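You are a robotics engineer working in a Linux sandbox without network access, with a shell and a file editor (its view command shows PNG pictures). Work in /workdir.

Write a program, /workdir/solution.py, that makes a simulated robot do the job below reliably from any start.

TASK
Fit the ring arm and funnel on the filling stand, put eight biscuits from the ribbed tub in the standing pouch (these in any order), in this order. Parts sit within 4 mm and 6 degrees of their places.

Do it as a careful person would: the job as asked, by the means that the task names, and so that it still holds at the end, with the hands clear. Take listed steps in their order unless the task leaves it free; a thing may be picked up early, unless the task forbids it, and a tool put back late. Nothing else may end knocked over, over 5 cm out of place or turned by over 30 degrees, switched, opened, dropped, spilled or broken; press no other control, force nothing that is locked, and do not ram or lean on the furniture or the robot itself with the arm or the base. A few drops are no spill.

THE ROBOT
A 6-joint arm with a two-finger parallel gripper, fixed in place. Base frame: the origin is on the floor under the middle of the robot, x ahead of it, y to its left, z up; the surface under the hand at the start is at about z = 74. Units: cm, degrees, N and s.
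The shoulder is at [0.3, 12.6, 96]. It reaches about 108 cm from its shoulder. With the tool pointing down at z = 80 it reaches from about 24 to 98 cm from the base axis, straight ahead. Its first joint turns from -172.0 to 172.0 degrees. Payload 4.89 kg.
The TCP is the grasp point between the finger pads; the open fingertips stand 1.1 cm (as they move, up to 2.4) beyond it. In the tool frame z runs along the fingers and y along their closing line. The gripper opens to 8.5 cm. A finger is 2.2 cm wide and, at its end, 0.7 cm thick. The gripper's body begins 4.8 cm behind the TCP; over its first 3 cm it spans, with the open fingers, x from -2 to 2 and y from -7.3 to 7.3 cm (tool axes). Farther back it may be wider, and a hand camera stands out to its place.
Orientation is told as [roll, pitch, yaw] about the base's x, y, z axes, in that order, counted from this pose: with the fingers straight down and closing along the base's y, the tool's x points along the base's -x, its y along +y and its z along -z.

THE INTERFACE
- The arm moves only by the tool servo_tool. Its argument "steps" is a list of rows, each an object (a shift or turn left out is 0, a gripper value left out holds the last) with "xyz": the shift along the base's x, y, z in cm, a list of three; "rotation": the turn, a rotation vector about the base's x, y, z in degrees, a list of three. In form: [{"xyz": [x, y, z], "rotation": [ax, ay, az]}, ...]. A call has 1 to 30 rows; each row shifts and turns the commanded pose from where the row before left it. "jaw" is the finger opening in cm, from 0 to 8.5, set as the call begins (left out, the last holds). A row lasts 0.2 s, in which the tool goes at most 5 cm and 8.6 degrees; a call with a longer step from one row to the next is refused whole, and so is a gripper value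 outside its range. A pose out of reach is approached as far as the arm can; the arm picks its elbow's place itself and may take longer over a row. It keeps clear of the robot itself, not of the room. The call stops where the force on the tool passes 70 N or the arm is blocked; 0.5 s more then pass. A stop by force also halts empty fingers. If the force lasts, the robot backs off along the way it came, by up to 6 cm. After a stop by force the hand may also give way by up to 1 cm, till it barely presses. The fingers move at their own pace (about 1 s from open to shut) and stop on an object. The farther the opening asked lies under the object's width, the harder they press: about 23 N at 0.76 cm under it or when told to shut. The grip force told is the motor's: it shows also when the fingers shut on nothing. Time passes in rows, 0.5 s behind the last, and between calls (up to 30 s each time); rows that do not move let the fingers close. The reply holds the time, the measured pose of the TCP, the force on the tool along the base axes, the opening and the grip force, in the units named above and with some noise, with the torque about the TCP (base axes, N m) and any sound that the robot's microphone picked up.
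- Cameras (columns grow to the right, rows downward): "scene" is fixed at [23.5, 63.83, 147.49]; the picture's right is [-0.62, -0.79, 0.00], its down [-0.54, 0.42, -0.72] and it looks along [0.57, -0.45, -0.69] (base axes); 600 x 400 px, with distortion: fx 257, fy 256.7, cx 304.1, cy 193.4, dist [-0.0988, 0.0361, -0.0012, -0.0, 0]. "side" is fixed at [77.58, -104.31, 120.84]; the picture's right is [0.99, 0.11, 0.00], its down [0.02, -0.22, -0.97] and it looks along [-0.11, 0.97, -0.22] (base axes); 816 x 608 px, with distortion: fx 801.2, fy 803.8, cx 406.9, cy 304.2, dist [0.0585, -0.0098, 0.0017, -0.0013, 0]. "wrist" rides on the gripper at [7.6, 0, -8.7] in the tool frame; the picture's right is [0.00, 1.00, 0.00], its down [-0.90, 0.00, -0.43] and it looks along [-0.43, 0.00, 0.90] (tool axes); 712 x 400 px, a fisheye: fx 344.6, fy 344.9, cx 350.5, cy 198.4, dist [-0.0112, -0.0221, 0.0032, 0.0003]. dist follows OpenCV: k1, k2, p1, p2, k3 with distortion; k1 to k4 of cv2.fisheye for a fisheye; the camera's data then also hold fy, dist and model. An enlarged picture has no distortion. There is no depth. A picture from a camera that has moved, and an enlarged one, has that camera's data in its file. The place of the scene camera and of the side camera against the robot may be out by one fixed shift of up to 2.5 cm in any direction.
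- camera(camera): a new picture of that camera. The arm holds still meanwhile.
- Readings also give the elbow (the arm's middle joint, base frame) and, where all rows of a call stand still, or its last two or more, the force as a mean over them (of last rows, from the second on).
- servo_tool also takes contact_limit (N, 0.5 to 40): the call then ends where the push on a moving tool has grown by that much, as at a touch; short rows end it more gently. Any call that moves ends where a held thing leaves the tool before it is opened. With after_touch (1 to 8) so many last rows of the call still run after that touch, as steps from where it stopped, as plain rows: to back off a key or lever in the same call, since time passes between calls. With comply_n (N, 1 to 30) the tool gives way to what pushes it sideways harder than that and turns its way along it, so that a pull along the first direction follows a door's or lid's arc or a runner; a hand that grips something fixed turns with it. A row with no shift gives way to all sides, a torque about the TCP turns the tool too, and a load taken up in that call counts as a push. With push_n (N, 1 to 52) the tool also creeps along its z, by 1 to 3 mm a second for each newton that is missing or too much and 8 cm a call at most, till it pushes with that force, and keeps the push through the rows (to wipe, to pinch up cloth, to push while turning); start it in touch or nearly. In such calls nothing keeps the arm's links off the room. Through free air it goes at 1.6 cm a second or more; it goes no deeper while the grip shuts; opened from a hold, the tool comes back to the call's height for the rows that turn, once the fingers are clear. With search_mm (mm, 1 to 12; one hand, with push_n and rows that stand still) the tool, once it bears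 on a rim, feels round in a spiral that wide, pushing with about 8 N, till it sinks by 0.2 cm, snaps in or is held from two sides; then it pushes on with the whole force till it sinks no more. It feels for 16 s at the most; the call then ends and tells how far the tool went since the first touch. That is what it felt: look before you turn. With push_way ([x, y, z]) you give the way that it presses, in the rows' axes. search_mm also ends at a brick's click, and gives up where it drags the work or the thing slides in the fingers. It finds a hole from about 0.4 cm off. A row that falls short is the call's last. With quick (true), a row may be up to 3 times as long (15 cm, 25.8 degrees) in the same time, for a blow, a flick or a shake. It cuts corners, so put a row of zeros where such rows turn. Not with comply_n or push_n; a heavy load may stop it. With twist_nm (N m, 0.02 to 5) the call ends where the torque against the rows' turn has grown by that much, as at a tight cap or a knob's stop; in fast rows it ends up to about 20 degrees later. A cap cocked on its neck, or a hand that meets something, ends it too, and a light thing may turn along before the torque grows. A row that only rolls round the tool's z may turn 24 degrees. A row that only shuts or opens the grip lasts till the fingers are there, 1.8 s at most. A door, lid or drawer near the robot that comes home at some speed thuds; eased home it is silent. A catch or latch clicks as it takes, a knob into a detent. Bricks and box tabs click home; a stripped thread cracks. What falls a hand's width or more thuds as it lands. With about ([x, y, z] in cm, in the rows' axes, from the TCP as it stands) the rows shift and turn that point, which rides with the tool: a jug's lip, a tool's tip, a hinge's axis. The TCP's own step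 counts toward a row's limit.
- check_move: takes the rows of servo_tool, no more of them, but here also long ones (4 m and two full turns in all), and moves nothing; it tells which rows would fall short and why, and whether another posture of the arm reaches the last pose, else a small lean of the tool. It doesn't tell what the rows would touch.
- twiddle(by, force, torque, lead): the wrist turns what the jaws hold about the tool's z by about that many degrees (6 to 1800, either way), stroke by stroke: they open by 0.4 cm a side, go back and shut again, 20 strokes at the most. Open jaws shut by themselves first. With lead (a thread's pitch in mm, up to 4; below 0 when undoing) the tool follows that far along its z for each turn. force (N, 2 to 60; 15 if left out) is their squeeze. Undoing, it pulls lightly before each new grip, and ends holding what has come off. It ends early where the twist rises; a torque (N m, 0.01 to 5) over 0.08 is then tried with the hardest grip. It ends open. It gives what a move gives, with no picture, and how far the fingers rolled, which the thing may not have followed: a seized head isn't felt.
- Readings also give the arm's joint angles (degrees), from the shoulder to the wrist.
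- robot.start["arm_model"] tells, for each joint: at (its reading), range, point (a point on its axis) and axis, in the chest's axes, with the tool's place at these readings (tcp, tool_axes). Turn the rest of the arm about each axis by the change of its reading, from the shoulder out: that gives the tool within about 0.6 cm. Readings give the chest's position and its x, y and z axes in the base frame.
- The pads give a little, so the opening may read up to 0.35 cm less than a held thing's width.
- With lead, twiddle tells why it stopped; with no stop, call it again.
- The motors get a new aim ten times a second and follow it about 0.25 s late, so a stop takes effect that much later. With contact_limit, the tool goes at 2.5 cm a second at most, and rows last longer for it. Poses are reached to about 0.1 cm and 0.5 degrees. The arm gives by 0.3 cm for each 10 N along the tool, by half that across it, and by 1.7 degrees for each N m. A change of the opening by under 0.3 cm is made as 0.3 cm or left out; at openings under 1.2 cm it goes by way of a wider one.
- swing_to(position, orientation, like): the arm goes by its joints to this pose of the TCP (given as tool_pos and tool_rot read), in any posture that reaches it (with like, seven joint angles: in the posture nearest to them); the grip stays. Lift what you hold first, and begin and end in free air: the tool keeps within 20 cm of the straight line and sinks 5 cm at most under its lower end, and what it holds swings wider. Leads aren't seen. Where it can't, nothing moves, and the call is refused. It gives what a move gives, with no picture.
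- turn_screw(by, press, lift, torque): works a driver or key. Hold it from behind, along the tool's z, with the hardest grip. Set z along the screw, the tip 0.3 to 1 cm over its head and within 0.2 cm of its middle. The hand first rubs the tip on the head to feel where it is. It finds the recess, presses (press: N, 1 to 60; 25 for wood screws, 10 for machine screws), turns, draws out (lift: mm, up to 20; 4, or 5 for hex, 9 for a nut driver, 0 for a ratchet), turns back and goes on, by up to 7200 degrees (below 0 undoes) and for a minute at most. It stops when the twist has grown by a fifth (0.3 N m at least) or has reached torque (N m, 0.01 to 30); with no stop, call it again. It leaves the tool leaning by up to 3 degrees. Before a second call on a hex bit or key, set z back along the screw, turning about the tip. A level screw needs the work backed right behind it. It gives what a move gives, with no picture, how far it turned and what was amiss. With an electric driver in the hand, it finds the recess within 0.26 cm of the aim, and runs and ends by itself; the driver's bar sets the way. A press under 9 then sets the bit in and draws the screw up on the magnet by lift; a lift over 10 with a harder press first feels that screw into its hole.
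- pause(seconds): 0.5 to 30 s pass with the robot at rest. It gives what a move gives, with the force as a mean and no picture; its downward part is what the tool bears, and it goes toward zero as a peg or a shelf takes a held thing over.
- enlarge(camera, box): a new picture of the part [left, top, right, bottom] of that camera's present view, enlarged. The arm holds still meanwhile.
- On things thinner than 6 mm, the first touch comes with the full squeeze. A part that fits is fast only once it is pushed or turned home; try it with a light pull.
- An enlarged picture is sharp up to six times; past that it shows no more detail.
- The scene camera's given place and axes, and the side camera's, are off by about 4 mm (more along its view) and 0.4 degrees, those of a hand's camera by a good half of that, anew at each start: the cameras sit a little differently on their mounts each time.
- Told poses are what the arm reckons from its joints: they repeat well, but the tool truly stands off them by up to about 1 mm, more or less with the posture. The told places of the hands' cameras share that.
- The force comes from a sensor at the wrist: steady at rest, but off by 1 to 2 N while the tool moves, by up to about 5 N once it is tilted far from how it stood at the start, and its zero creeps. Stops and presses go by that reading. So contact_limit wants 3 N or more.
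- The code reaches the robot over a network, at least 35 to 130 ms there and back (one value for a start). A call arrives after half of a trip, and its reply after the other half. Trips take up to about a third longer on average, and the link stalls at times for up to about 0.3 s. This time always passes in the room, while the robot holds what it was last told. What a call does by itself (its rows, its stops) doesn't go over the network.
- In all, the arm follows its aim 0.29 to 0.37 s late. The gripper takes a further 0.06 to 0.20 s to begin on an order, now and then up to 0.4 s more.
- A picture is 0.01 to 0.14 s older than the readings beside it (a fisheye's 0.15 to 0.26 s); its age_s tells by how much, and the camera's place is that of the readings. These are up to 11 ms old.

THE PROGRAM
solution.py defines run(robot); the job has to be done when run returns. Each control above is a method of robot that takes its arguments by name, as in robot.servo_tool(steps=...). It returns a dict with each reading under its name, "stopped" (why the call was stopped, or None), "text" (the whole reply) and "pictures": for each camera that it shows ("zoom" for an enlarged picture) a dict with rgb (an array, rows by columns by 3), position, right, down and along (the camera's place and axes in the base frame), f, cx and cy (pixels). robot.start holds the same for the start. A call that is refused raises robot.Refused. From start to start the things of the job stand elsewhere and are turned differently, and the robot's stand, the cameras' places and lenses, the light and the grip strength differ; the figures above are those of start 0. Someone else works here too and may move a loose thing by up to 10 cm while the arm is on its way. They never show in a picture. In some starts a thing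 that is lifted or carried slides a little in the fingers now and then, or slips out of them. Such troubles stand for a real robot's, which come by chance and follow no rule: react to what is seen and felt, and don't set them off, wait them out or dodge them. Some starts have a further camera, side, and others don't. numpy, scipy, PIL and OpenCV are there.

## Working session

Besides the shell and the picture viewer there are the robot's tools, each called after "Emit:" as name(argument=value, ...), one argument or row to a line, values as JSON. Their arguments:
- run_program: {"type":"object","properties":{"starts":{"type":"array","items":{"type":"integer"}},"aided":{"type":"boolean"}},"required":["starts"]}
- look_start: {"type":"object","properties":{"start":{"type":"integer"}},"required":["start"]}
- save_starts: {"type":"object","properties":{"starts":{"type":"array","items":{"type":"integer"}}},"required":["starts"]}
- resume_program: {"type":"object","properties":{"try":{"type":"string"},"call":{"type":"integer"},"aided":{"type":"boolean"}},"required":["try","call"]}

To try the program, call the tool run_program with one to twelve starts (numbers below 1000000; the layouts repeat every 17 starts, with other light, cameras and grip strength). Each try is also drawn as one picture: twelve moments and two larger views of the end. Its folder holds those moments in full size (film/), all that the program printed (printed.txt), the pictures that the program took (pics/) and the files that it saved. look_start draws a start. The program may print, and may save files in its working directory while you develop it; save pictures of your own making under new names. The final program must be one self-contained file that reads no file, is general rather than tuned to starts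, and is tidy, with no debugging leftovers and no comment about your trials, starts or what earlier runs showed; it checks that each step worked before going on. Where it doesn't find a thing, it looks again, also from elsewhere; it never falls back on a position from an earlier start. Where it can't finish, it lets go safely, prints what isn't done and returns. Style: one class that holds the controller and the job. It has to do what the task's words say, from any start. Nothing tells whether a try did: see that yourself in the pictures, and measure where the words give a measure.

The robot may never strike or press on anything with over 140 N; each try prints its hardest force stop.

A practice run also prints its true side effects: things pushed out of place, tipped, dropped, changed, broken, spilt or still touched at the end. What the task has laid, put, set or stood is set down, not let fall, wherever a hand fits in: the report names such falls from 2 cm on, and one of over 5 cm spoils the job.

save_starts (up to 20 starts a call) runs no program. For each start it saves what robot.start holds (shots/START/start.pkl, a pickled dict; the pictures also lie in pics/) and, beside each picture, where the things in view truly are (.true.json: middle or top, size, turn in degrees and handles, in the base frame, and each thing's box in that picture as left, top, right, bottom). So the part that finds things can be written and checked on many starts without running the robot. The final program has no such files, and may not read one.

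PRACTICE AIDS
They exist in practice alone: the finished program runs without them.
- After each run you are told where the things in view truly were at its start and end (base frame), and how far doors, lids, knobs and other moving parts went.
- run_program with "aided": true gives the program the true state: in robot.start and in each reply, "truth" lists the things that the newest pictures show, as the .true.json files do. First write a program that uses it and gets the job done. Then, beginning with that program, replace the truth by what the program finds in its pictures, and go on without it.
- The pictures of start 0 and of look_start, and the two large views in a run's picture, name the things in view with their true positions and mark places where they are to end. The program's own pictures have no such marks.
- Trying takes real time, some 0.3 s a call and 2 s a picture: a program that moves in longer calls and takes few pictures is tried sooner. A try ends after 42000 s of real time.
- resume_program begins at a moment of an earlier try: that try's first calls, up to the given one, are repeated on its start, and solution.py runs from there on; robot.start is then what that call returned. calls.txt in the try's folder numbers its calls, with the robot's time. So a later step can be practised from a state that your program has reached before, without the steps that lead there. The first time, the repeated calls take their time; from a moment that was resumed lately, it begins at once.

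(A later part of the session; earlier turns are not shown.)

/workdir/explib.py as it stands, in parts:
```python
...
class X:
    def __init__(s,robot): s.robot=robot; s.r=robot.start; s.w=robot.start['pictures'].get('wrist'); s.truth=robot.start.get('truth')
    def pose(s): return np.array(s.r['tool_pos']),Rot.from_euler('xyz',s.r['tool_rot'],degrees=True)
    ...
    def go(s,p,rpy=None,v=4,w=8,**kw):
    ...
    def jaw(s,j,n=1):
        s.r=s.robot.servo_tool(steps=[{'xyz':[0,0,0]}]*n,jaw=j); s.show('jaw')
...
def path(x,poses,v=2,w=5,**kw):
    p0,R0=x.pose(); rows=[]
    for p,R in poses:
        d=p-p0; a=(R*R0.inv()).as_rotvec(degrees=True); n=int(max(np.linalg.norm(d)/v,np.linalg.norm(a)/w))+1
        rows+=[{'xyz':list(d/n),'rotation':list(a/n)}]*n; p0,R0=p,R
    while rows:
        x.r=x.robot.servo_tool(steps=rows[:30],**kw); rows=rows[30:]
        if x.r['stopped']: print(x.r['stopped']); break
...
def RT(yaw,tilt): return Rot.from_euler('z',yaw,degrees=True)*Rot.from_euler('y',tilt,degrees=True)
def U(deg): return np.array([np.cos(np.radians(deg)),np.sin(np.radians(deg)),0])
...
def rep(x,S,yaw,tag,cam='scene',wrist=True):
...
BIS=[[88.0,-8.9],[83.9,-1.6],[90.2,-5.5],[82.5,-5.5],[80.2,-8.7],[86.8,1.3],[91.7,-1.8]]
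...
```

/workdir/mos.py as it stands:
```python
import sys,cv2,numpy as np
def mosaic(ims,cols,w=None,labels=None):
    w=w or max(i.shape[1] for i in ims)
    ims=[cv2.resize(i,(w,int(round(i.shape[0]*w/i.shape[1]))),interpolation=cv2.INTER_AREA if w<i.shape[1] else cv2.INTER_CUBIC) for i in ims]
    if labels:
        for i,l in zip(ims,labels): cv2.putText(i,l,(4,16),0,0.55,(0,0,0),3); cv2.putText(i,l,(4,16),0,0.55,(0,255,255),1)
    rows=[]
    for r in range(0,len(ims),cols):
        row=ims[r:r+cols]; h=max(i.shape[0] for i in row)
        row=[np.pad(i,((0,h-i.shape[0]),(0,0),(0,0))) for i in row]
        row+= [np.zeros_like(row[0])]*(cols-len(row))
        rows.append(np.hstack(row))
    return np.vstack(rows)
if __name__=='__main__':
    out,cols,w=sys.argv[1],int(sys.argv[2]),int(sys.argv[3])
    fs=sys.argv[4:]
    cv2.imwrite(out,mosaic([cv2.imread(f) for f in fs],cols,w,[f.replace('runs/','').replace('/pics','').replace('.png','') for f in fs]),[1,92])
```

View /workdir/v/m.jpg

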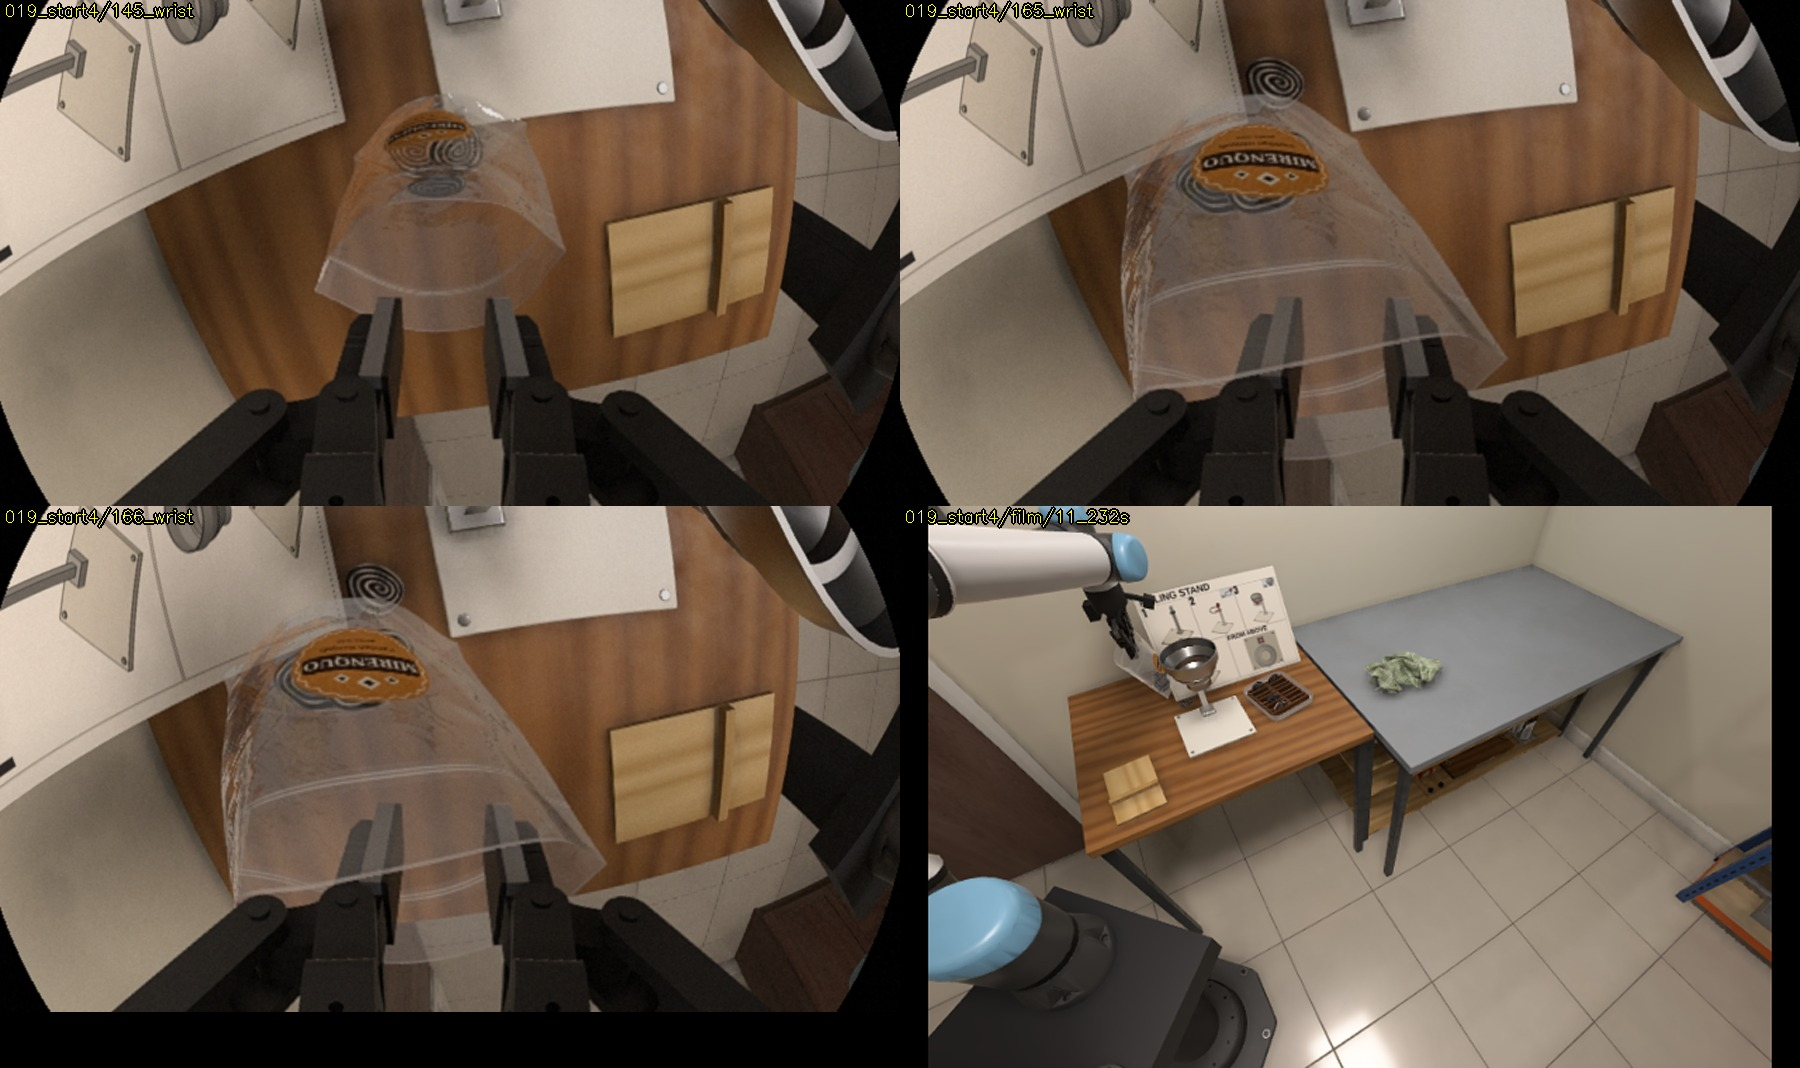

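```bash
cd /workdir; sed -n 48,62p runs/017_start4/calls.txt | tr '\n' ';'; cat >> explib.py <<'E'
def pinchpose(P,Y,th,s,tau,h=15.5):
    T=RT(Y,tau)*Rot.from_euler('z',-90,degrees=True)
    return P+RT(Y,th).apply([-s,0,h-0.9])+T.apply([0,0,1.6]),T
def fetch2(x,b,C,end):
    W=[(C+A*8+B*20+Z*92,RT(90,0)),(C-A*10+B*13+Z*88,RT(45,0)),(C-A*14.5+Z*87,RT(45,0)),(C-A*12-B*13+Z*87,RT(30,0))]
    path(x,W+[(np.array([*b,87]),RT(-32,0)),(np.array([*b,83]),RT(-32,0))],v=4.5,w=8,jaw=2.2); x.go([*b,79.9],(0,0,-32),v=1)
    x.jaw(0); path(x,[(np.array([*b,87]),RT(-32,0))]+W[::-1]+end,v=4,w=8)
def flat_truth(x,Y):
    for t in x.robot.camera(camera='wrist')['truth']:
        if t['name']=='standing pouch':
            c=np.array(t['corners']); c=c[np.argsort(c@U(Y))]; b,m=c[:2].mean(0),c[2:].mean(0); d=m-b
            return np.r_[b[:2],74],np.degrees(np.arctan2(d[1],d[0]))
E
cat explib.py > solution.py; cat >> solution.py <<'E'
def run(robot):
    x=X(robot); x.cams={c:robot.camera(camera=c)['pictures'][c] for c in ('scene',)}
    C=np.array([67.88,5.66,0]); x.show=lambda t='':None
    S=C+A*13.8+B*16.3+Z*74; Y0=Y=114; P0=P=S-U(Y)*3
    I=np.interp
    tr=lambda t,w=False:rep(x,P0,Y0,t,wrist=w)
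    G=lambda P,Y,t:pinchpose(P,Y,t,I(t,[0,70,90],[7.1,7.1,5.6]),I(t,[0,50,90],[0,50,70]))
    p,T=G(S+U(Y)*3.2,Y,0)
    path(x,[(p+Z*8,T),(p,T)],jaw=3.5,w=8); x.jaw(0)
    path(x,[G(P+U(Y)*6.2*max(0,1-t/50),Y,t) for t in range(5,91,5)],w=6); tr('laid')
    def free():
        x.jaw(2.5); p,T=x.pose(); path(x,[(p+U(Y0)*4,T),(p+U(Y0)*4+Z*8,RT(Y0,50))],w=8); tr('free',True)
    free()
    for b in ([85.2,-11.9],*BIS[:2]):
        P,Y=flat_truth(x,Y0)
        M=P+U(Y)*15.5
        fetch2(x,b,C,[(M+U(Y)*8+Z*14,RT(Y,50)),(M+U(Y)*8+Z*3.75,RT(Y,72))]); tr('front',True)
        path(x,[(M-U(Y)*1+Z*3.75,RT(Y,72))],v=1.2); tr('in',True)
        x.jaw(3); path(x,[(M+U(Y)*5+Z*3.9,RT(Y,72))],v=1.2); tr('out',True)
        P,Y=flat_truth(x,Y0)
        p,T=G(P,Y,90); path(x,[(p+U(Y)*4+Z*2,RT(Y,70)),(p+U(Y)*4+Z*1,T),(p+U(Y)*3,T),(p,T)],w=8,jaw=3.5); x.jaw(0); tr('pinch',True)
        path(x,[G(P+(P0-P)*(90-t)/50,Y+(Y0-Y)*(90-t)/50,t) for t in range(85,39,-5)],w=6); tr('up')
        path(x,[G(P0,Y0,t) for t in range(45,91,5)],w=6); free()
E
```

```text
48 80.3 s servo_tool;49 84.0 s servo_tool;50 84.1 s enlarge;51 85.8 s servo_tool;52 85.9 s enlarge;53 87.2 s servo_tool;54 89.5 s servo_tool;55 89.6 s enlarge;56 92.7 s servo_tool;57 92.8 s enlarge;58 94.9 s servo_tool;59 98.1 s servo_tool;60 100.2 s servo_tool;61 102.5 s servo_tool;62 104.0 s servo_tool;
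```

Emit:
resume_program(
  try="017_start4",
  call=57,
  aided=true,
)

```text
start 4: the program ran to its end; ended at 233 s after 90 calls; force stops 0; side effects: fill pouch was pushed out of place; picture: runs/020_start4/film.png
truly, at the start (base frame, cm): ring arm middle [47.7, 16.5, 76.0], turned 146.0 degrees; wide funnel middle [68.0, 34.4, 78.3], turned 128.0 degrees; biscuit middle [88.0, -8.9, 76.3], turned -31.0 degrees; standing pouch middle [67.9, 5.7, 82.0]; biscuit middle [90.2, -5.5, 76.3], turned -31.0 degrees; biscuit middle [82.5, -5.5, 76.4], turned -31.0 degrees; biscuit middle [83.9, -1.6, 76.3], turned -42.0 degrees; biscuit middle [85.2, -11.9, 76.3], turned -42.0 degrees; biscuit middle [80.2, -8.7, 76.3], turned -31.0 degrees; biscuit middle [86.8, 1.3, 76.4], turned -31.0 degrees; biscuit middle [91.7, -1.8, 76.3], turned -42.0 degrees
truly, at the end (base frame, cm): ring arm middle [69.7, 7.5, 95.2], turned -45.0 degrees; wide funnel middle [68.0, 5.6, 95.2], turned 124.0 degrees; biscuit middle [66.6, 26.0, 74.6], turned 176.0 degrees; standing pouch middle [64.4, 30.9, 76.9]; biscuit middle [65.5, 28.2, 74.4], turned 120.0 degrees; biscuit middle [65.7, 25.6, 75.1], turned 166.0 degrees; biscuit middle [80.3, -8.7, 76.3], turned -31.0 degrees; biscuit middle [86.8, 1.3, 76.4], turned -31.0 degrees; biscuit middle [91.7, -1.8, 76.3], turned -42.0 degrees; biscuit middle [82.5, -5.5, 76.4], turned -31.0 degrees; biscuit middle [90.2, -5.5, 76.3], turned -31.0 degrees; ring rest middle [44.3, 16.9, 75.0], turned -42.0 degrees; light switch rocker middle [69.6, 62.5, 124.3], turned to 7.0 degrees (shut -7.0, open 7.0)
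truly, parts that move: light switch rocker turns from -7 (shut) to 7 (open) degrees: 7 at the start, 7 to 7 on the way, 7 at the end
cp [23.5, -0.6, 3.8] w 0.41 False  pouch [7.3, -0.1, 2.9] top 6.2 [[0.1, 6.0, 3.1], [-0.1, -5.9, 3.2], [15.3, -6.6, 2.6], [15.6, 5.9, 2.5]] bis [(2.1, 0.1, 0.3, 179), (20.0, -0.5, 2.6, 90), (20.1, -0.5, 2.6, 90)]
in tcp [14.5, -0.2, 3.7] w 0.41 False  pouch [7.3, -0.1, 2.9] top 6.2 [[0.1, 6.0, 3.1], [-0.1, -5.9, 3.2], [15.4, -6.5, 2.6], [15.6, 5.9, 2.6]] bis [(2.1, 0.1, 0.3, 179), (11.2, -0.1, 2.6, 90)]
out tcp [20.6, -0.5, 4.0] w 2.99 False  pouch [7.4, -0.2, 2.9] top 6.3 [[0.1, 6.0, 3.1], [-0.1, -5.9, 3.2], [15.3, -6.6, 2.6], [15.6, 5.9, 2.6]] bis [(2.1, 0.1, 0.3, 179), (10.3, 0.0, 2.1, 90)]
pinch tcp [16.0, -0.3, 6.2] w 0.15 False  pouch [7.4, -0.2, 2.9] top 6.2 [[0.2, 5.9, 3.0], [0.0, -6.1, 3.3], [15.5, -6.4, 2.9], [15.7, 5.6, 2.6]] bis [(2.1, 0.1, 0.4, 178), (10.6, -1.7, 0.6, 171)]
up tcp [4.9, -0.0, 17.0] w 0.15 False  pouch [2.2, -0.2, 7.4] top 16.6 [[-3.4, 5.2, 3.1], [-3.0, -6.1, 2.7], [11.5, -1.4, 9.3], [8.4, 3.6, 13.0]] bis [(0.3, -0.1, 1.6, 133), (2.2, 0.0, 2.6, 143)]
free tcp [20.2, 0.0, 14.1] w 2.57 False  pouch [7.5, -0.1, 2.8] top 6.2 [[0.2, 5.8, 3.1], [0.3, -6.2, 3.2], [15.8, -6.3, 2.5], [15.6, 6.1, 2.5]] bis [(2.2, -0.1, 0.6, 164), (4.4, 0.0, 0.4, 176)]
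front tcp [23.7, -0.1, 3.8] w 0.36 False  pouch [7.5, -0.1, 2.8] top 6.2 [[0.2, 5.8, 3.1], [0.3, -6.2, 3.2], [15.8, -6.3, 2.5], [15.6, 6.1, 2.5]] bis [(2.2, -0.1, 0.6, 164), (4.4, 0.0, 0.4, 176), (20.0, -0.0, 2.6, 93)]
in tcp [14.7, -0.1, 3.8] w 0.36 False  pouch [7.5, -0.1, 2.9] top 6.2 [[0.2, 5.8, 3.1], [0.2, -6.2, 3.2], [15.7, -6.2, 2.7], [15.6, 6.1, 2.6]] bis [(2.2, -0.1, 0.6, 164), (4.4, 0.0, 0.4, 176), (11.0, -0.1, 2.6, 93)]
out tcp [20.7, -0.0, 3.9] w 2.99 False  pouch [7.5, -0.1, 2.9] top 6.3 [[0.2, 5.8, 3.1], [0.3, -6.2, 3.2], [15.7, -6.3, 2.6], [15.6, 6.1, 2.5]] bis [(2.2, -0.1, 0.6, 165), (4.4, 0.0, 0.4, 176), (11.3, -0.5, 0.4, 178)]
pinch tcp [16.3, -0.1, 6.2] w 0.15 False  pouch [7.6, -0.2, 3.0] top 6.2 [[0.2, 5.8, 3.0], [0.3, -6.1, 3.3], [15.8, -6.0, 3.0], [15.7, 6.0, 2.7]] bis [(2.3, -0.1, 0.6, 163), (4.5, 0.1, 0.4, 176), (11.3, -0.5, 0.4, 179)]
up tcp [5.0, -0.0, 17.0] w 0.15 False  pouch [2.2, -0.2, 7.4] top 16.5 [[-3.7, 4.3, 3.3], [-3.3, -6.1, 2.8], [11.3, -1.6, 9.8], [8.5, 3.5, 13.0]] bis [(0.0, 0.6, 1.9, 132), (0.4, -0.3, 1.5, 132), (2.4, -0.2, 2.7, 140)]
free tcp [20.1, -0.0, 14.2] w 2.45 False  pouch [7.3, -0.0, 2.9] top 6.2 [[0.0, 5.9, 2.8], [-0.0, -6.0, 3.5], [15.5, -6.2, 3.0], [15.5, 6.1, 2.3]] bis [(1.9, -0.1, 0.6, 165), (1.9, 0.9, 1.1, 161), (4.4, 0.0, 0.4, 176)]
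```

```bash
cd /workdir; python3 mos.py v/m.jpg 5 390 runs/020_start4/pics/*zoom.png; cat runs/020_start4/printed.txt
```

```text
laid tcp [16.1, 0.0, 6.2] w 0.15 False  pouch [7.4, 0.0, 3.0] top 6.2 [[0.1, 6.0, 2.8], [-0.0, -6.0, 3.4], [15.5, -6.1, 3.2], [15.6, 6.0, 2.6]] bis []
free tcp [20.1, 0.0, 14.2] w 2.45 False  pouch [7.5, -0.1, 2.8] top 6.2 [[0.1, 5.8, 3.1], [0.2, -6.2, 3.2], [15.7, -6.3, 2.4], [15.5, 6.4, 2.4]] bis []
front tcp [23.7, 0.1, 3.8] w 0.44 False  pouch [7.5, -0.1, 2.8] top 6.2 [[0.1, 5.8, 3.1], [0.2, -6.2, 3.2], [15.7, -6.3, 2.4], [15.5, 6.4, 2.4]] bis [(20.3, 0.3, 2.6, 93), (20.3, 0.3, 2.7, 93)]
in tcp [14.7, 0.1, 3.8] w 0.44 False  pouch [7.4, -0.1, 2.9] top 6.2 [[-0.0, 5.8, 3.1], [0.2, -6.2, 3.2], [15.7, -6.1, 2.7], [15.5, 6.3, 2.7]] bis [(11.4, 0.2, 2.7, 93)]
out tcp [20.6, 0.1, 3.9] w 2.99 False  pouch [7.4, 0.0, 2.8] top 6.3 [[0.1, 5.8, 3.1], [0.2, -6.2, 3.2], [15.7, -6.2, 2.4], [15.5, 6.4, 2.4]] bis [(11.6, -0.4, 0.4, 178)]
pinch tcp [16.2, 0.1, 6.2] w 0.15 False  pouch [7.4, 0.0, 3.0] top 6.2 [[0.1, 6.0, 2.8], [0.2, -6.0, 3.4], [15.7, -6.1, 3.1], [15.6, 6.1, 2.6]] bis [(11.8, -0.5, 0.4, 175)]
up tcp [5.0, -0.0, 16.9] w 0.15 False  pouch [2.2, 0.0, 7.4] top 16.5 [[-2.4, 6.1, 2.2], [-3.5, -5.0, 2.9], [7.7, -4.7, 13.6], [11.0, 1.8, 10.6]] bis [(0.8, 0.1, 1.5, 141)]
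free tcp [20.1, -0.0, 14.2] w 2.45 False  pouch [7.3, -0.1, 2.9] top 6.2 [[0.1, 6.0, 3.1], [-0.1, -5.9, 3.2], [15.3, -6.6, 2.6], [15.6, 5.9, 2.5]] bis [(2.1, 0.1, 0.3, 179)]
front tcp [23.5, -0.6, 3.8] w 0.41 False  pouch [7.3, -0.1, 2.9] top 6.2 [[0.1, 6.0, 3.1], [-0.1, -5.9, 3.2], [15.3, -6.6, 2.6], [15.6, 5.9, 2.5]] bis [(2.1, 0.1, 0.3, 179), (20.0, -0.5, 2.6, 90), (20.1, -0.5, 2.6, 90)]
in tcp [14.5, -0.2, 3.7] w 0.41 False  pouch [7.3, -0.1, 2.9] top 6.2 [[0.1, 6.0, 3.1], [-0.1, -5.9, 3.2], [15.4, -6.5, 2.6], [15.6, 5.9, 2.6]] bis [(2.1, 0.1, 0.3, 179), (11.2, -0.1, 2.6, 90)]
out tcp [20.6, -0.5, 4.0] w 2.99 False  pouch [7.4, -0.2, 2.9] top 6.3 [[0.1, 6.0, 3.1], [-0.1, -5.9, 3.2], [15.3, -6.6, 2.6], [15.6, 5.9, 2.6]] bis [(2.1, 0.1, 0.3, 179), (10.3, 0.0, 2.1, 90)]
pinch tcp [16.0, -0.3, 6.2] w 0.15 False  pouch [7.4, -0.2, 2.9] top 6.2 [[0.2, 5.9, 3.0], [0.0, -6.1, 3.3], [15.5, -6.4, 2.9], [15.7, 5.6, 2.6]] bis [(2.1, 0.1, 0.4, 178), (10.6, -1.7, 0.6, 171)]
up tcp [4.9, -0.0, 17.0] w 0.15 False  pouch [2.2, -0.2, 7.4] top 16.6 [[-3.4, 5.2, 3.1], [-3.0, -6.1, 2.7], [11.5, -1.4, 9.3], [8.4, 3.6, 13.0]] bis [(0.3, -0.1, 1.6, 133), (2.2, 0.0, 2.6, 143)]
free tcp [20.2, 0.0, 14.1] w 2.57 False  pouch [7.5, -0.1, 2.8] top 6.2 [[0.2, 5.8, 3.1], [0.3, -6.2, 3.2], [15.8, -6.3, 2.5], [15.6, 6.1, 2.5]] bis [(2.2, -0.1, 0.6, 164), (4.4, 0.0, 0.4, 176)]
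front tcp [23.7, -0.1, 3.8] w 0.36 False  pouch [7.5, -0.1, 2.8] top 6.2 [[0.2, 5.8, 3.1], [0.3, -6.2, 3.2], [15.8, -6.3, 2.5], [15.6, 6.1, 2.5]] bis [(2.2, -0.1, 0.6, 164), (4.4, 0.0, 0.4, 176), (20.0, -0.0, 2.6, 93)]
in tcp [14.7, -0.1, 3.8] w 0.36 False  pouch [7.5, -0.1, 2.9] top 6.2 [[0.2, 5.8, 3.1], [0.2, -6.2, 3.2], [15.7, -6.2, 2.7], [15.6, 6.1, 2.6]] bis [(2.2, -0.1, 0.6, 164), (4.4, 0.0, 0.4, 176), (11.0, -0.1, 2.6, 93)]
out tcp [20.7, -0.0, 3.9] w 2.99 False  pouch [7.5, -0.1, 2.9] top 6.3 [[0.2, 5.8, 3.1], [0.3, -6.2, 3.2], [15.7, -6.3, 2.6], [15.6, 6.1, 2.5]] bis [(2.2, -0.1, 0.6, 165), (4.4, 0.0, 0.4, 176), (11.3, -0.5, 0.4, 178)]
pinch tcp [16.3, -0.1, 6.2] w 0.15 False  pouch [7.6, -0.2, 3.0] top 6.2 [[0.2, 5.8, 3.0], [0.3, -6.1, 3.3], [15.8, -6.0, 3.0], [15.7, 6.0, 2.7]] bis [(2.3, -0.1, 0.6, 163), (4.5, 0.1, 0.4, 176), (11.3, -0.5, 0.4, 179)]
up tcp [5.0, -0.0, 17.0] w 0.15 False  pouch [2.2, -0.2, 7.4] top 16.5 [[-3.7, 4.3, 3.3], [-3.3, -6.1, 2.8], [11.3, -1.6, 9.8], [8.5, 3.5, 13.0]] bis [(0.0, 0.6, 1.9, 132), (0.4, -0.3, 1.5, 132), (2.4, -0.2, 2.7, 140)]
free tcp [20.1, -0.0, 14.2] w 2.45 False  pouch [7.3, -0.0, 2.9] top 6.2 [[0.0, 5.9, 2.8], [-0.0, -6.0, 3.5], [15.5, -6.2, 3.0], [15.5, 6.1, 2.3]] bis [(1.9, -0.1, 0.6, 165), (1.9, 0.9, 1.1, 161), (4.4, 0.0, 0.4, 176)]
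```

View /workdir/v/m.jpg

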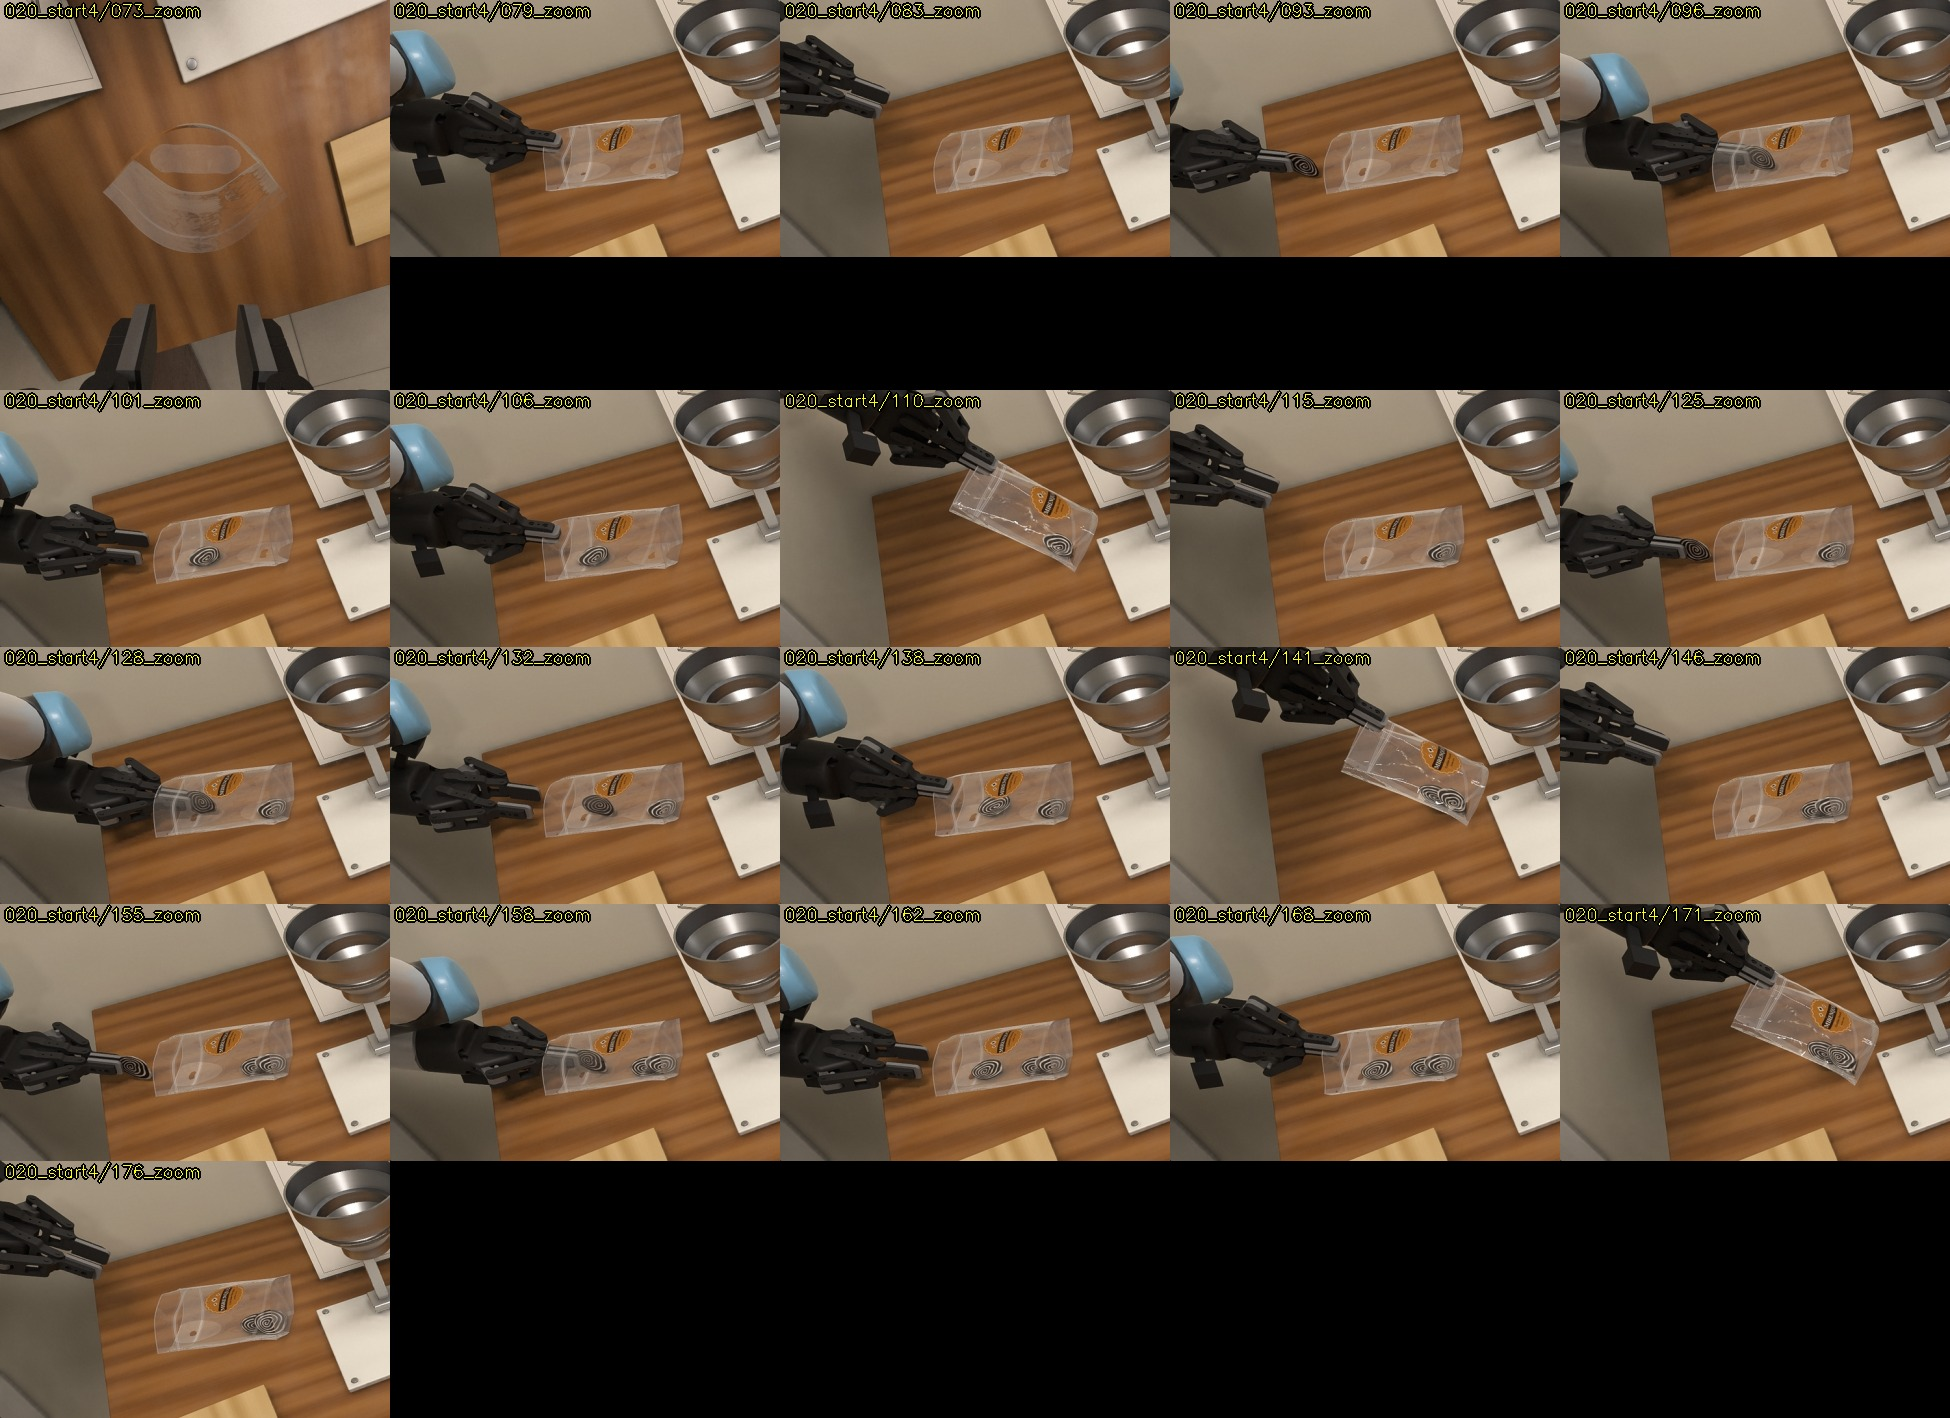

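```bash
cd /workdir; tail -2 runs/020_start4/calls.txt; cat explib.py > solution.py; cat >> solution.py <<'E'
def run(robot):
    x=X(robot); x.cams={c:robot.camera(camera=c)['pictures'][c] for c in ('scene','side')}
    C=np.array([67.88,5.66,0]); x.show=lambda t='':None
    S=C+A*13.8+B*16.3+Z*74; Y0=Y=114; P0=P=S-U(Y)*3
    I=np.interp
    tr=lambda t,w=False:rep(x,P0,Y0,t,wrist=w)
    G=lambda P,Y,t:pinchpose(P,Y,t,I(t,[0,70,90],[7.1,7.1,5.6]),I(t,[0,50,90],[0,50,70]))
    def free():
        x.jaw(2.5); p,T=x.pose(); path(x,[(p+U(Y0)*4,T),(p+U(Y0)*4+Z*8,RT(Y0,50))],w=8); tr('free',True)
    for b in BIS[2:]:
        P,Y=flat_truth(x,Y0)
        M=P+U(Y)*15.5
        fetch2(x,b,C,[(M+U(Y)*8+Z*14,RT(Y,50)),(M+U(Y)*8+Z*3.75,RT(Y,72))])
        path(x,[(M-U(Y)*1+Z*3.75,RT(Y,72))],v=1.2)
        x.jaw(3); path(x,[(M+U(Y)*5+Z*3.9,RT(Y,72))],v=1.2)
        P,Y=flat_truth(x,Y0)
        p,T=G(P,Y,90); path(x,[(p+U(Y)*4+Z*2,RT(Y,70)),(p+U(Y)*4+Z*1,T),(p+U(Y)*3,T),(p,T)],w=8,jaw=3.5); x.jaw(0)
        path(x,[G(P+(P0-P)*(90-t)/50,Y+(Y0-Y)*(90-t)/50,t) for t in range(85,39,-5)],w=6); tr('up')
        if b is BIS[-1]: break
        path(x,[G(P0,Y0,t) for t in range(45,91,5)],w=6); free()
    path(x,[G(P0+U(Y0)*6.2*(40-t)/40,Y0,t) for t in range(35,-1,-5)],w=6); tr('stood',True)
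    p,T=x.pose(); path(x,[(p+Z*3,T)],v=1); tr('lifted',True); path(x,[(p,T)],v=.7); tr('down')
    x.jaw(3); path(x,[(p+Z*12,T)]); tr('free',True)
E
```

```text
146 233.3 s enlarge
147 233.3 s camera
```

Emit:
resume_program(
  try="020_start4",
  call=147,
  aided=true,
)

```text
start 4: the program ran to its end; ended at 436 s after 104 calls; force stops 0; side effects: fill pouch was pushed out of place; picture: runs/021_start4/film.png
truly, at the start (base frame, cm): ring arm middle [47.7, 16.5, 76.0], turned 146.0 degrees; wide funnel middle [68.0, 34.4, 78.3], turned 128.0 degrees; biscuit middle [88.0, -8.9, 76.3], turned -31.0 degrees; standing pouch middle [67.9, 5.7, 82.0]; biscuit middle [90.2, -5.5, 76.3], turned -31.0 degrees; biscuit middle [82.5, -5.5, 76.4], turned -31.0 degrees; biscuit middle [83.9, -1.6, 76.3], turned -42.0 degrees; biscuit middle [85.2, -11.9, 76.3], turned -42.0 degrees; biscuit middle [80.2, -8.7, 76.3], turned -31.0 degrees; biscuit middle [86.8, 1.3, 76.4], turned -31.0 degrees; biscuit middle [91.7, -1.8, 76.3], turned -42.0 degrees
truly, at the end (base frame, cm): ring arm middle [69.7, 7.5, 95.2], turned -45.0 degrees; wide funnel middle [68.0, 5.6, 95.2], turned 124.0 degrees; biscuit middle [66.8, 25.5, 76.1], turned 27.0 degrees; standing pouch middle [67.6, 23.7, 81.5]; biscuit middle [70.7, 23.9, 75.1], turned -30.0 degrees; biscuit middle [65.3, 21.9, 74.6], turned -124.0 degrees; biscuit middle [69.1, 23.5, 74.8], turned -20.0 degrees; biscuit middle [66.2, 22.6, 75.0], turned -107.0 degrees; biscuit middle [67.7, 25.2, 76.0], turned 19.0 degrees; biscuit middle [65.5, 22.5, 75.9], turned 16.0 degrees; biscuit middle [67.7, 22.9, 75.7], turned -131.0 degrees; leaflet middle [98.3, 16.4, 87.3], turned -46.0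 degrees; ring rest middle [44.3, 16.9, 75.0], turned -42.0 degrees; ribbed tub middle [86.3, -5.2, 75.1], turned -32.0 degrees; light switch rocker middle [69.6, 62.5, 124.3], turned to 7.0 degrees (shut -7.0, open 7.0)
truly, parts that move: light switch rocker turns from -7 (shut) to 7 (open) degrees: 7 at the start, 7 to 7 on the way, 7 at the end
 (6.4, -0.1, 0.5, 173), (10.3, 1.3, 0.5, 6)]
up tcp [5.0, -0.0, 16.9] w 0.15 False  pouch [2.0, 0.0, 7.2] top 16.4 [[-4.0, 4.6, 3.3], [-3.5, -5.9, 3.0], [11.8, -0.5, 8.3], [8.5, 3.1, 12.5]] bis [(-0.6, 1.7, 2.2, 136), (-0.3, -1.4, 1.9, 42), (-0.0, 1.1, 2.1, 132), (0.3, 0.4, 1.3, 143), (2.4, -0.0, 4.2, 101), (3.5, 0.2, 3.9, 49), (4.5, 0.5, 4.2, 138)]
free tcp [20.1, -0.0, 14.2] w 2.45 False  pouch [7.3, -0.0, 2.9] top 6.3 [[0.0, 5.9, 2.5], [-0.0, -6.0, 3.9], [15.5, -6.1, 3.3], [15.5, 6.1, 2.0]] bis [(1.8, 1.9, 1.5, 165), (2.0, -1.4, 1.0, 8), (2.1, 0.3, 0.3, 178), (2.4, 1.2, 1.2, 160), (5.7, -0.1, 1.7, 136), (6.4, 0.3, 0.8, 14), (7.5, 0.5, 0.5, 171)]
up tcp [5.0, -0.0, 16.9] w 0.15 False  pouch [2.2, 0.0, 7.2] top 16.5 [[-3.7, 4.5, 3.3], [-3.2, -5.9, 2.9], [12.1, -0.4, 8.6], [11.5, 1.4, 9.4]] bis [(-0.3, 1.8, 2.1, 143), (-0.0, -1.5, 2.0, 38), (0.4, 1.2, 2.0, 139), (0.7, 0.3, 1.3, 150), (2.9, -0.8, 4.2, 123), (3.5, 0.2, 3.9, 42), (4.3, 0.6, 3.8, 142), (5.7, 0.2, 5.5, 167)]
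stood tcp [-0.9, -0.1, 16.2] w 0.15 False  pouch [-1.6, 0.1, 7.5] top 15.7 [[-3.9, 5.4, 0.5], [-4.2, -5.9, 0.7], [0.7, -5.8, 15.4], [1.0, 6.7, 15.2]] bis [(-3.3, -2.8, 1.4, 25), (-3.2, -1.1, 1.1, 157), (-3.2, 2.9, 0.8, 19), (-3.1, 0.7, 2.1, 22), (-3.0, 2.0, 1.3, 25), (-2.7, 2.8, 2.2, 31), (-1.1, -0.8, 2.1, 92), (-0.6, 0.2, 2.1, 92)]
lifted tcp [-0.9, 0.0, 19.2] w 0.15 False  pouch [0.9, 0.2, 9.5] top 18.6 [[-0.7, 6.1, 2.7], [-4.1, 1.6, 3.6], [-1.9, -5.8, 2.9], [8.3, -0.4, 15.6]] bis [(-1.3, -2.7, 3.3, 28), (-1.3, 3.0, 2.9, 24), (-1.1, -2.7, 3.3, 28), (-1.1, -1.0, 2.9, 156), (-1.1, 3.0, 2.9, 24), (-0.9, -1.0, 2.9, 156), (-0.9, 2.0, 3.1, 30), (-0.7, 0.4, 3.8, 27), (-0.7, 1.9, 3.1, 30), (-0.5, 0.5, 3.8, 27), (-0.4, 2.5, 4.0, 32), (-0.3, 2.6, 4.0, 32), (1.4, -0.5, 3.7, 71), (1.7, -0.4, 3.7, 72), (2.1, 0.3, 3.6, 113), (2.2, 0.4, 3.6, 112)]
down tcp [-0.9, -0.1, 16.2] w 0.15 False  pouch [-0.7, -0.1, 7.4] top 15.7 [[-2.6, 4.5, 0.4], [-2.5, -5.9, 0.3], [0.7, -6.0, 15.5], [0.7, 6.2, 15.5]] bis [(-1.6, -3.0, 1.1, 20), (-1.4, -1.3, 0.8, 161), (-1.3, 0.3, 1.8, 15), (-1.3, 2.8, 0.6, 13), (-1.0, 1.7, 1.0, 19), (-0.9, 2.4, 2.0, 23), (0.8, -0.7, 2.0, 95), (1.3, -0.0, 2.1, 89)]
free tcp [-0.9, -0.1, 28.2] w 3.04 False  pouch [-0.6, -0.0, 7.5] top 16.1 [[1.3, 5.7, 15.6], [-4.4, 1.6, 0.9], [-2.5, -6.0, 0.5], [3.3, -2.9, 15.4]] bis [(-1.6, -3.0, 1.1, 19), (-1.4, -1.3, 0.8, 163), (-1.3, 0.2, 1.7, 14), (-1.3, 2.8, 0.6, 13), (-1.0, 1.7, 1.0, 20), (-0.8, 2.4, 1.9, 22), (0.8, -0.7, 2.0, 95), (1.4, -0.0, 2.1, 92)]
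```

```bash
cd /workdir; python3 mos.py v/m.jpg 5 390 runs/021_start4/pics/*zoom.png $(ls runs/021_start4/pics/*wrist.png | tail -7); cut -c1-330 runs/021_start4/printed.txt; tail -2 runs/021_start4/calls.txt
```

```text
up tcp [5.0, -0.0, 17.0] w 0.15 False  pouch [2.3, -0.3, 7.4] top 16.5 [[-3.6, 4.3, 3.2], [-3.2, -6.2, 2.9], [11.4, -1.7, 9.7], [8.6, 3.2, 12.8]] bis [(0.1, 1.3, 1.9, 147), (0.3, -1.6, 1.9, 37), (0.7, -0.1, 1.4, 148), (4.2, -0.5, 3.9, 138)]
free tcp [20.1, 0.0, 14.2] w 2.57 False  pouch [7.5, -0.1, 2.8] top 6.3 [[0.2, 6.0, 2.7], [0.1, -6.1, 3.6], [15.7, -6.4, 2.9], [15.7, 6.0, 2.2]] bis [(2.1, -1.4, 0.9, 6), (2.1, 1.6, 1.1, 174), (2.3, 0.3, 0.3, 178), (6.5, -0.1, 0.5, 175)]
up tcp [5.0, -0.0, 17.0] w 0.15 False  pouch [2.1, -0.1, 7.3] top 16.5 [[-3.6, 4.6, 3.3], [-3.4, -5.9, 2.7], [11.2, -1.8, 9.6], [8.5, 3.3, 12.9]] bis [(-2.0, 2.0, 1.8, 48), (0.1, -1.2, 1.9, 37), (0.5, 0.8, 2.4, 153), (0.6, 0.4, 1.4, 147), (4.0, -0.2, 3.9, 139)]
free tcp [20.1, 0.0, 14.1] w 2.45 False  pouch [7.2, -0.1, 2.9] top 6.4 [[0.4, 6.3, 2.2], [-0.6, -5.4, 4.3], [15.0, -6.7, 3.5], [15.8, 5.3, 1.7]] bis [(0.5, 2.3, 2.1, 96), (1.9, -1.1, 1.0, 9), (2.1, 0.4, 0.3, 179), (2.9, 1.4, 1.1, 167), (6.2, -0.3, 0.5, 175)]
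up tcp [5.0, -0.0, 17.0] w 0.15 False  pouch [2.2, 0.0, 7.3] top 16.5 [[-4.2, 3.6, 3.7], [-3.4, -5.9, 3.1], [12.0, -0.7, 8.7], [8.6, 3.1, 12.7]] bis [(-0.2, 1.5, 2.1, 131), (0.1, -1.2, 1.9, 36), (0.7, 0.3, 1.3, 148), (1.6, 0.9, 3.2, 135), (4.1, -0.2, 3.8, 142), (6.9, 0.9, 6.5, 45)]
free tcp [20.1, 0.1, 14.3] w 2.57 False  pouch [7.4, 0.0, 2.9] top 6.4 [[0.1, 6.0, 2.4], [0.0, -5.8, 4.1], [15.6, -6.0, 3.4], [15.6, 6.0, 1.8]] bis [(2.0, 1.9, 1.3, 165), (2.1, -1.2, 1.1, 10), (2.2, 0.4, 0.3, 178), (4.1, 1.1, 1.2, 161), (6.4, -0.1, 0.5, 173), (10.3, 1.3, 0.5, 6)]
up tcp [5.0, -0.0, 16.9] w 0.15 False  pouch [2.0, 0.0, 7.2] top 16.4 [[-4.0, 4.6, 3.3], [-3.5, -5.9, 3.0], [11.8, -0.5, 8.3], [8.5, 3.1, 12.5]] bis [(-0.6, 1.7, 2.2, 136), (-0.3, -1.4, 1.9, 42), (-0.0, 1.1, 2.1, 132), (0.3, 0.4, 1.3, 143), (2.4, -0.0, 4.2, 101), (3.5, 0.2, 3.9, 49), (4.5, 0.5, 4.2, 138)]
free tcp [20.1, -0.0, 14.2] w 2.45 False  pouch [7.3, -0.0, 2.9] top 6.3 [[0.0, 5.9, 2.5], [-0.0, -6.0, 3.9], [15.5, -6.1, 3.3], [15.5, 6.1, 2.0]] bis [(1.8, 1.9, 1.5, 165), (2.0, -1.4, 1.0, 8), (2.1, 0.3, 0.3, 178), (2.4, 1.2, 1.2, 160), (5.7, -0.1, 1.7, 136), (6.4, 0.3, 0.8, 14), (7.5, 0.5, 0.5, 171)]
up tcp [5.0, -0.0, 16.9] w 0.15 False  pouch [2.2, 0.0, 7.2] top 16.5 [[-3.7, 4.5, 3.3], [-3.2, -5.9, 2.9], [12.1, -0.4, 8.6], [11.5, 1.4, 9.4]] bis [(-0.3, 1.8, 2.1, 143), (-0.0, -1.5, 2.0, 38), (0.4, 1.2, 2.0, 139), (0.7, 0.3, 1.3, 150), (2.9, -0.8, 4.2, 123), (3.5, 0.2, 3.9, 42), (4.3, 0.6, 3.8, 142), (5.7, 0.2, 5.5, 167)]
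stood tcp [-0.9, -0.1, 16.2] w 0.15 False  pouch [-1.6, 0.1, 7.5] top 15.7 [[-3.9, 5.4, 0.5], [-4.2, -5.9, 0.7], [0.7, -5.8, 15.4], [1.0, 6.7, 15.2]] bis [(-3.3, -2.8, 1.4, 25), (-3.2, -1.1, 1.1, 157), (-3.2, 2.9, 0.8, 19), (-3.1, 0.7, 2.1, 22), (-3.0, 2.0, 1.3, 25), (-2.7, 2.8, 2.2, 31), (-1.1, -0.8, 2.1, 92), (-0.6, 0.2, 2.1, 
lifted tcp [-0.9, 0.0, 19.2] w 0.15 False  pouch [0.9, 0.2, 9.5] top 18.6 [[-0.7, 6.1, 2.7], [-4.1, 1.6, 3.6], [-1.9, -5.8, 2.9], [8.3, -0.4, 15.6]] bis [(-1.3, -2.7, 3.3, 28), (-1.3, 3.0, 2.9, 24), (-1.1, -2.7, 3.3, 28), (-1.1, -1.0, 2.9, 156), (-1.1, 3.0, 2.9, 24), (-0.9, -1.0, 2.9, 156), (-0.9, 2.0, 3.1, 30), (-0.7, 0.4, 3.8,
down tcp [-0.9, -0.1, 16.2] w 0.15 False  pouch [-0.7, -0.1, 7.4] top 15.7 [[-2.6, 4.5, 0.4], [-2.5, -5.9, 0.3], [0.7, -6.0, 15.5], [0.7, 6.2, 15.5]] bis [(-1.6, -3.0, 1.1, 20), (-1.4, -1.3, 0.8, 161), (-1.3, 0.3, 1.8, 15), (-1.3, 2.8, 0.6, 13), (-1.0, 1.7, 1.0, 19), (-0.9, 2.4, 2.0, 23), (0.8, -0.7, 2.0, 95), (1.3, -0.0, 2.1, 8
free tcp [-0.9, -0.1, 28.2] w 3.04 False  pouch [-0.6, -0.0, 7.5] top 16.1 [[1.3, 5.7, 15.6], [-4.4, 1.6, 0.9], [-2.5, -6.0, 0.5], [3.3, -2.9, 15.4]] bis [(-1.6, -3.0, 1.1, 19), (-1.4, -1.3, 0.8, 163), (-1.3, 0.2, 1.7, 14), (-1.3, 2.8, 0.6, 13), (-1.0, 1.7, 1.0, 20), (-0.8, 2.4, 1.9, 22), (0.8, -0.7, 2.0, 95), (1.4, -0.0, 2.1, 9
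250 435.9 s enlarge
251 436.0 s camera
```

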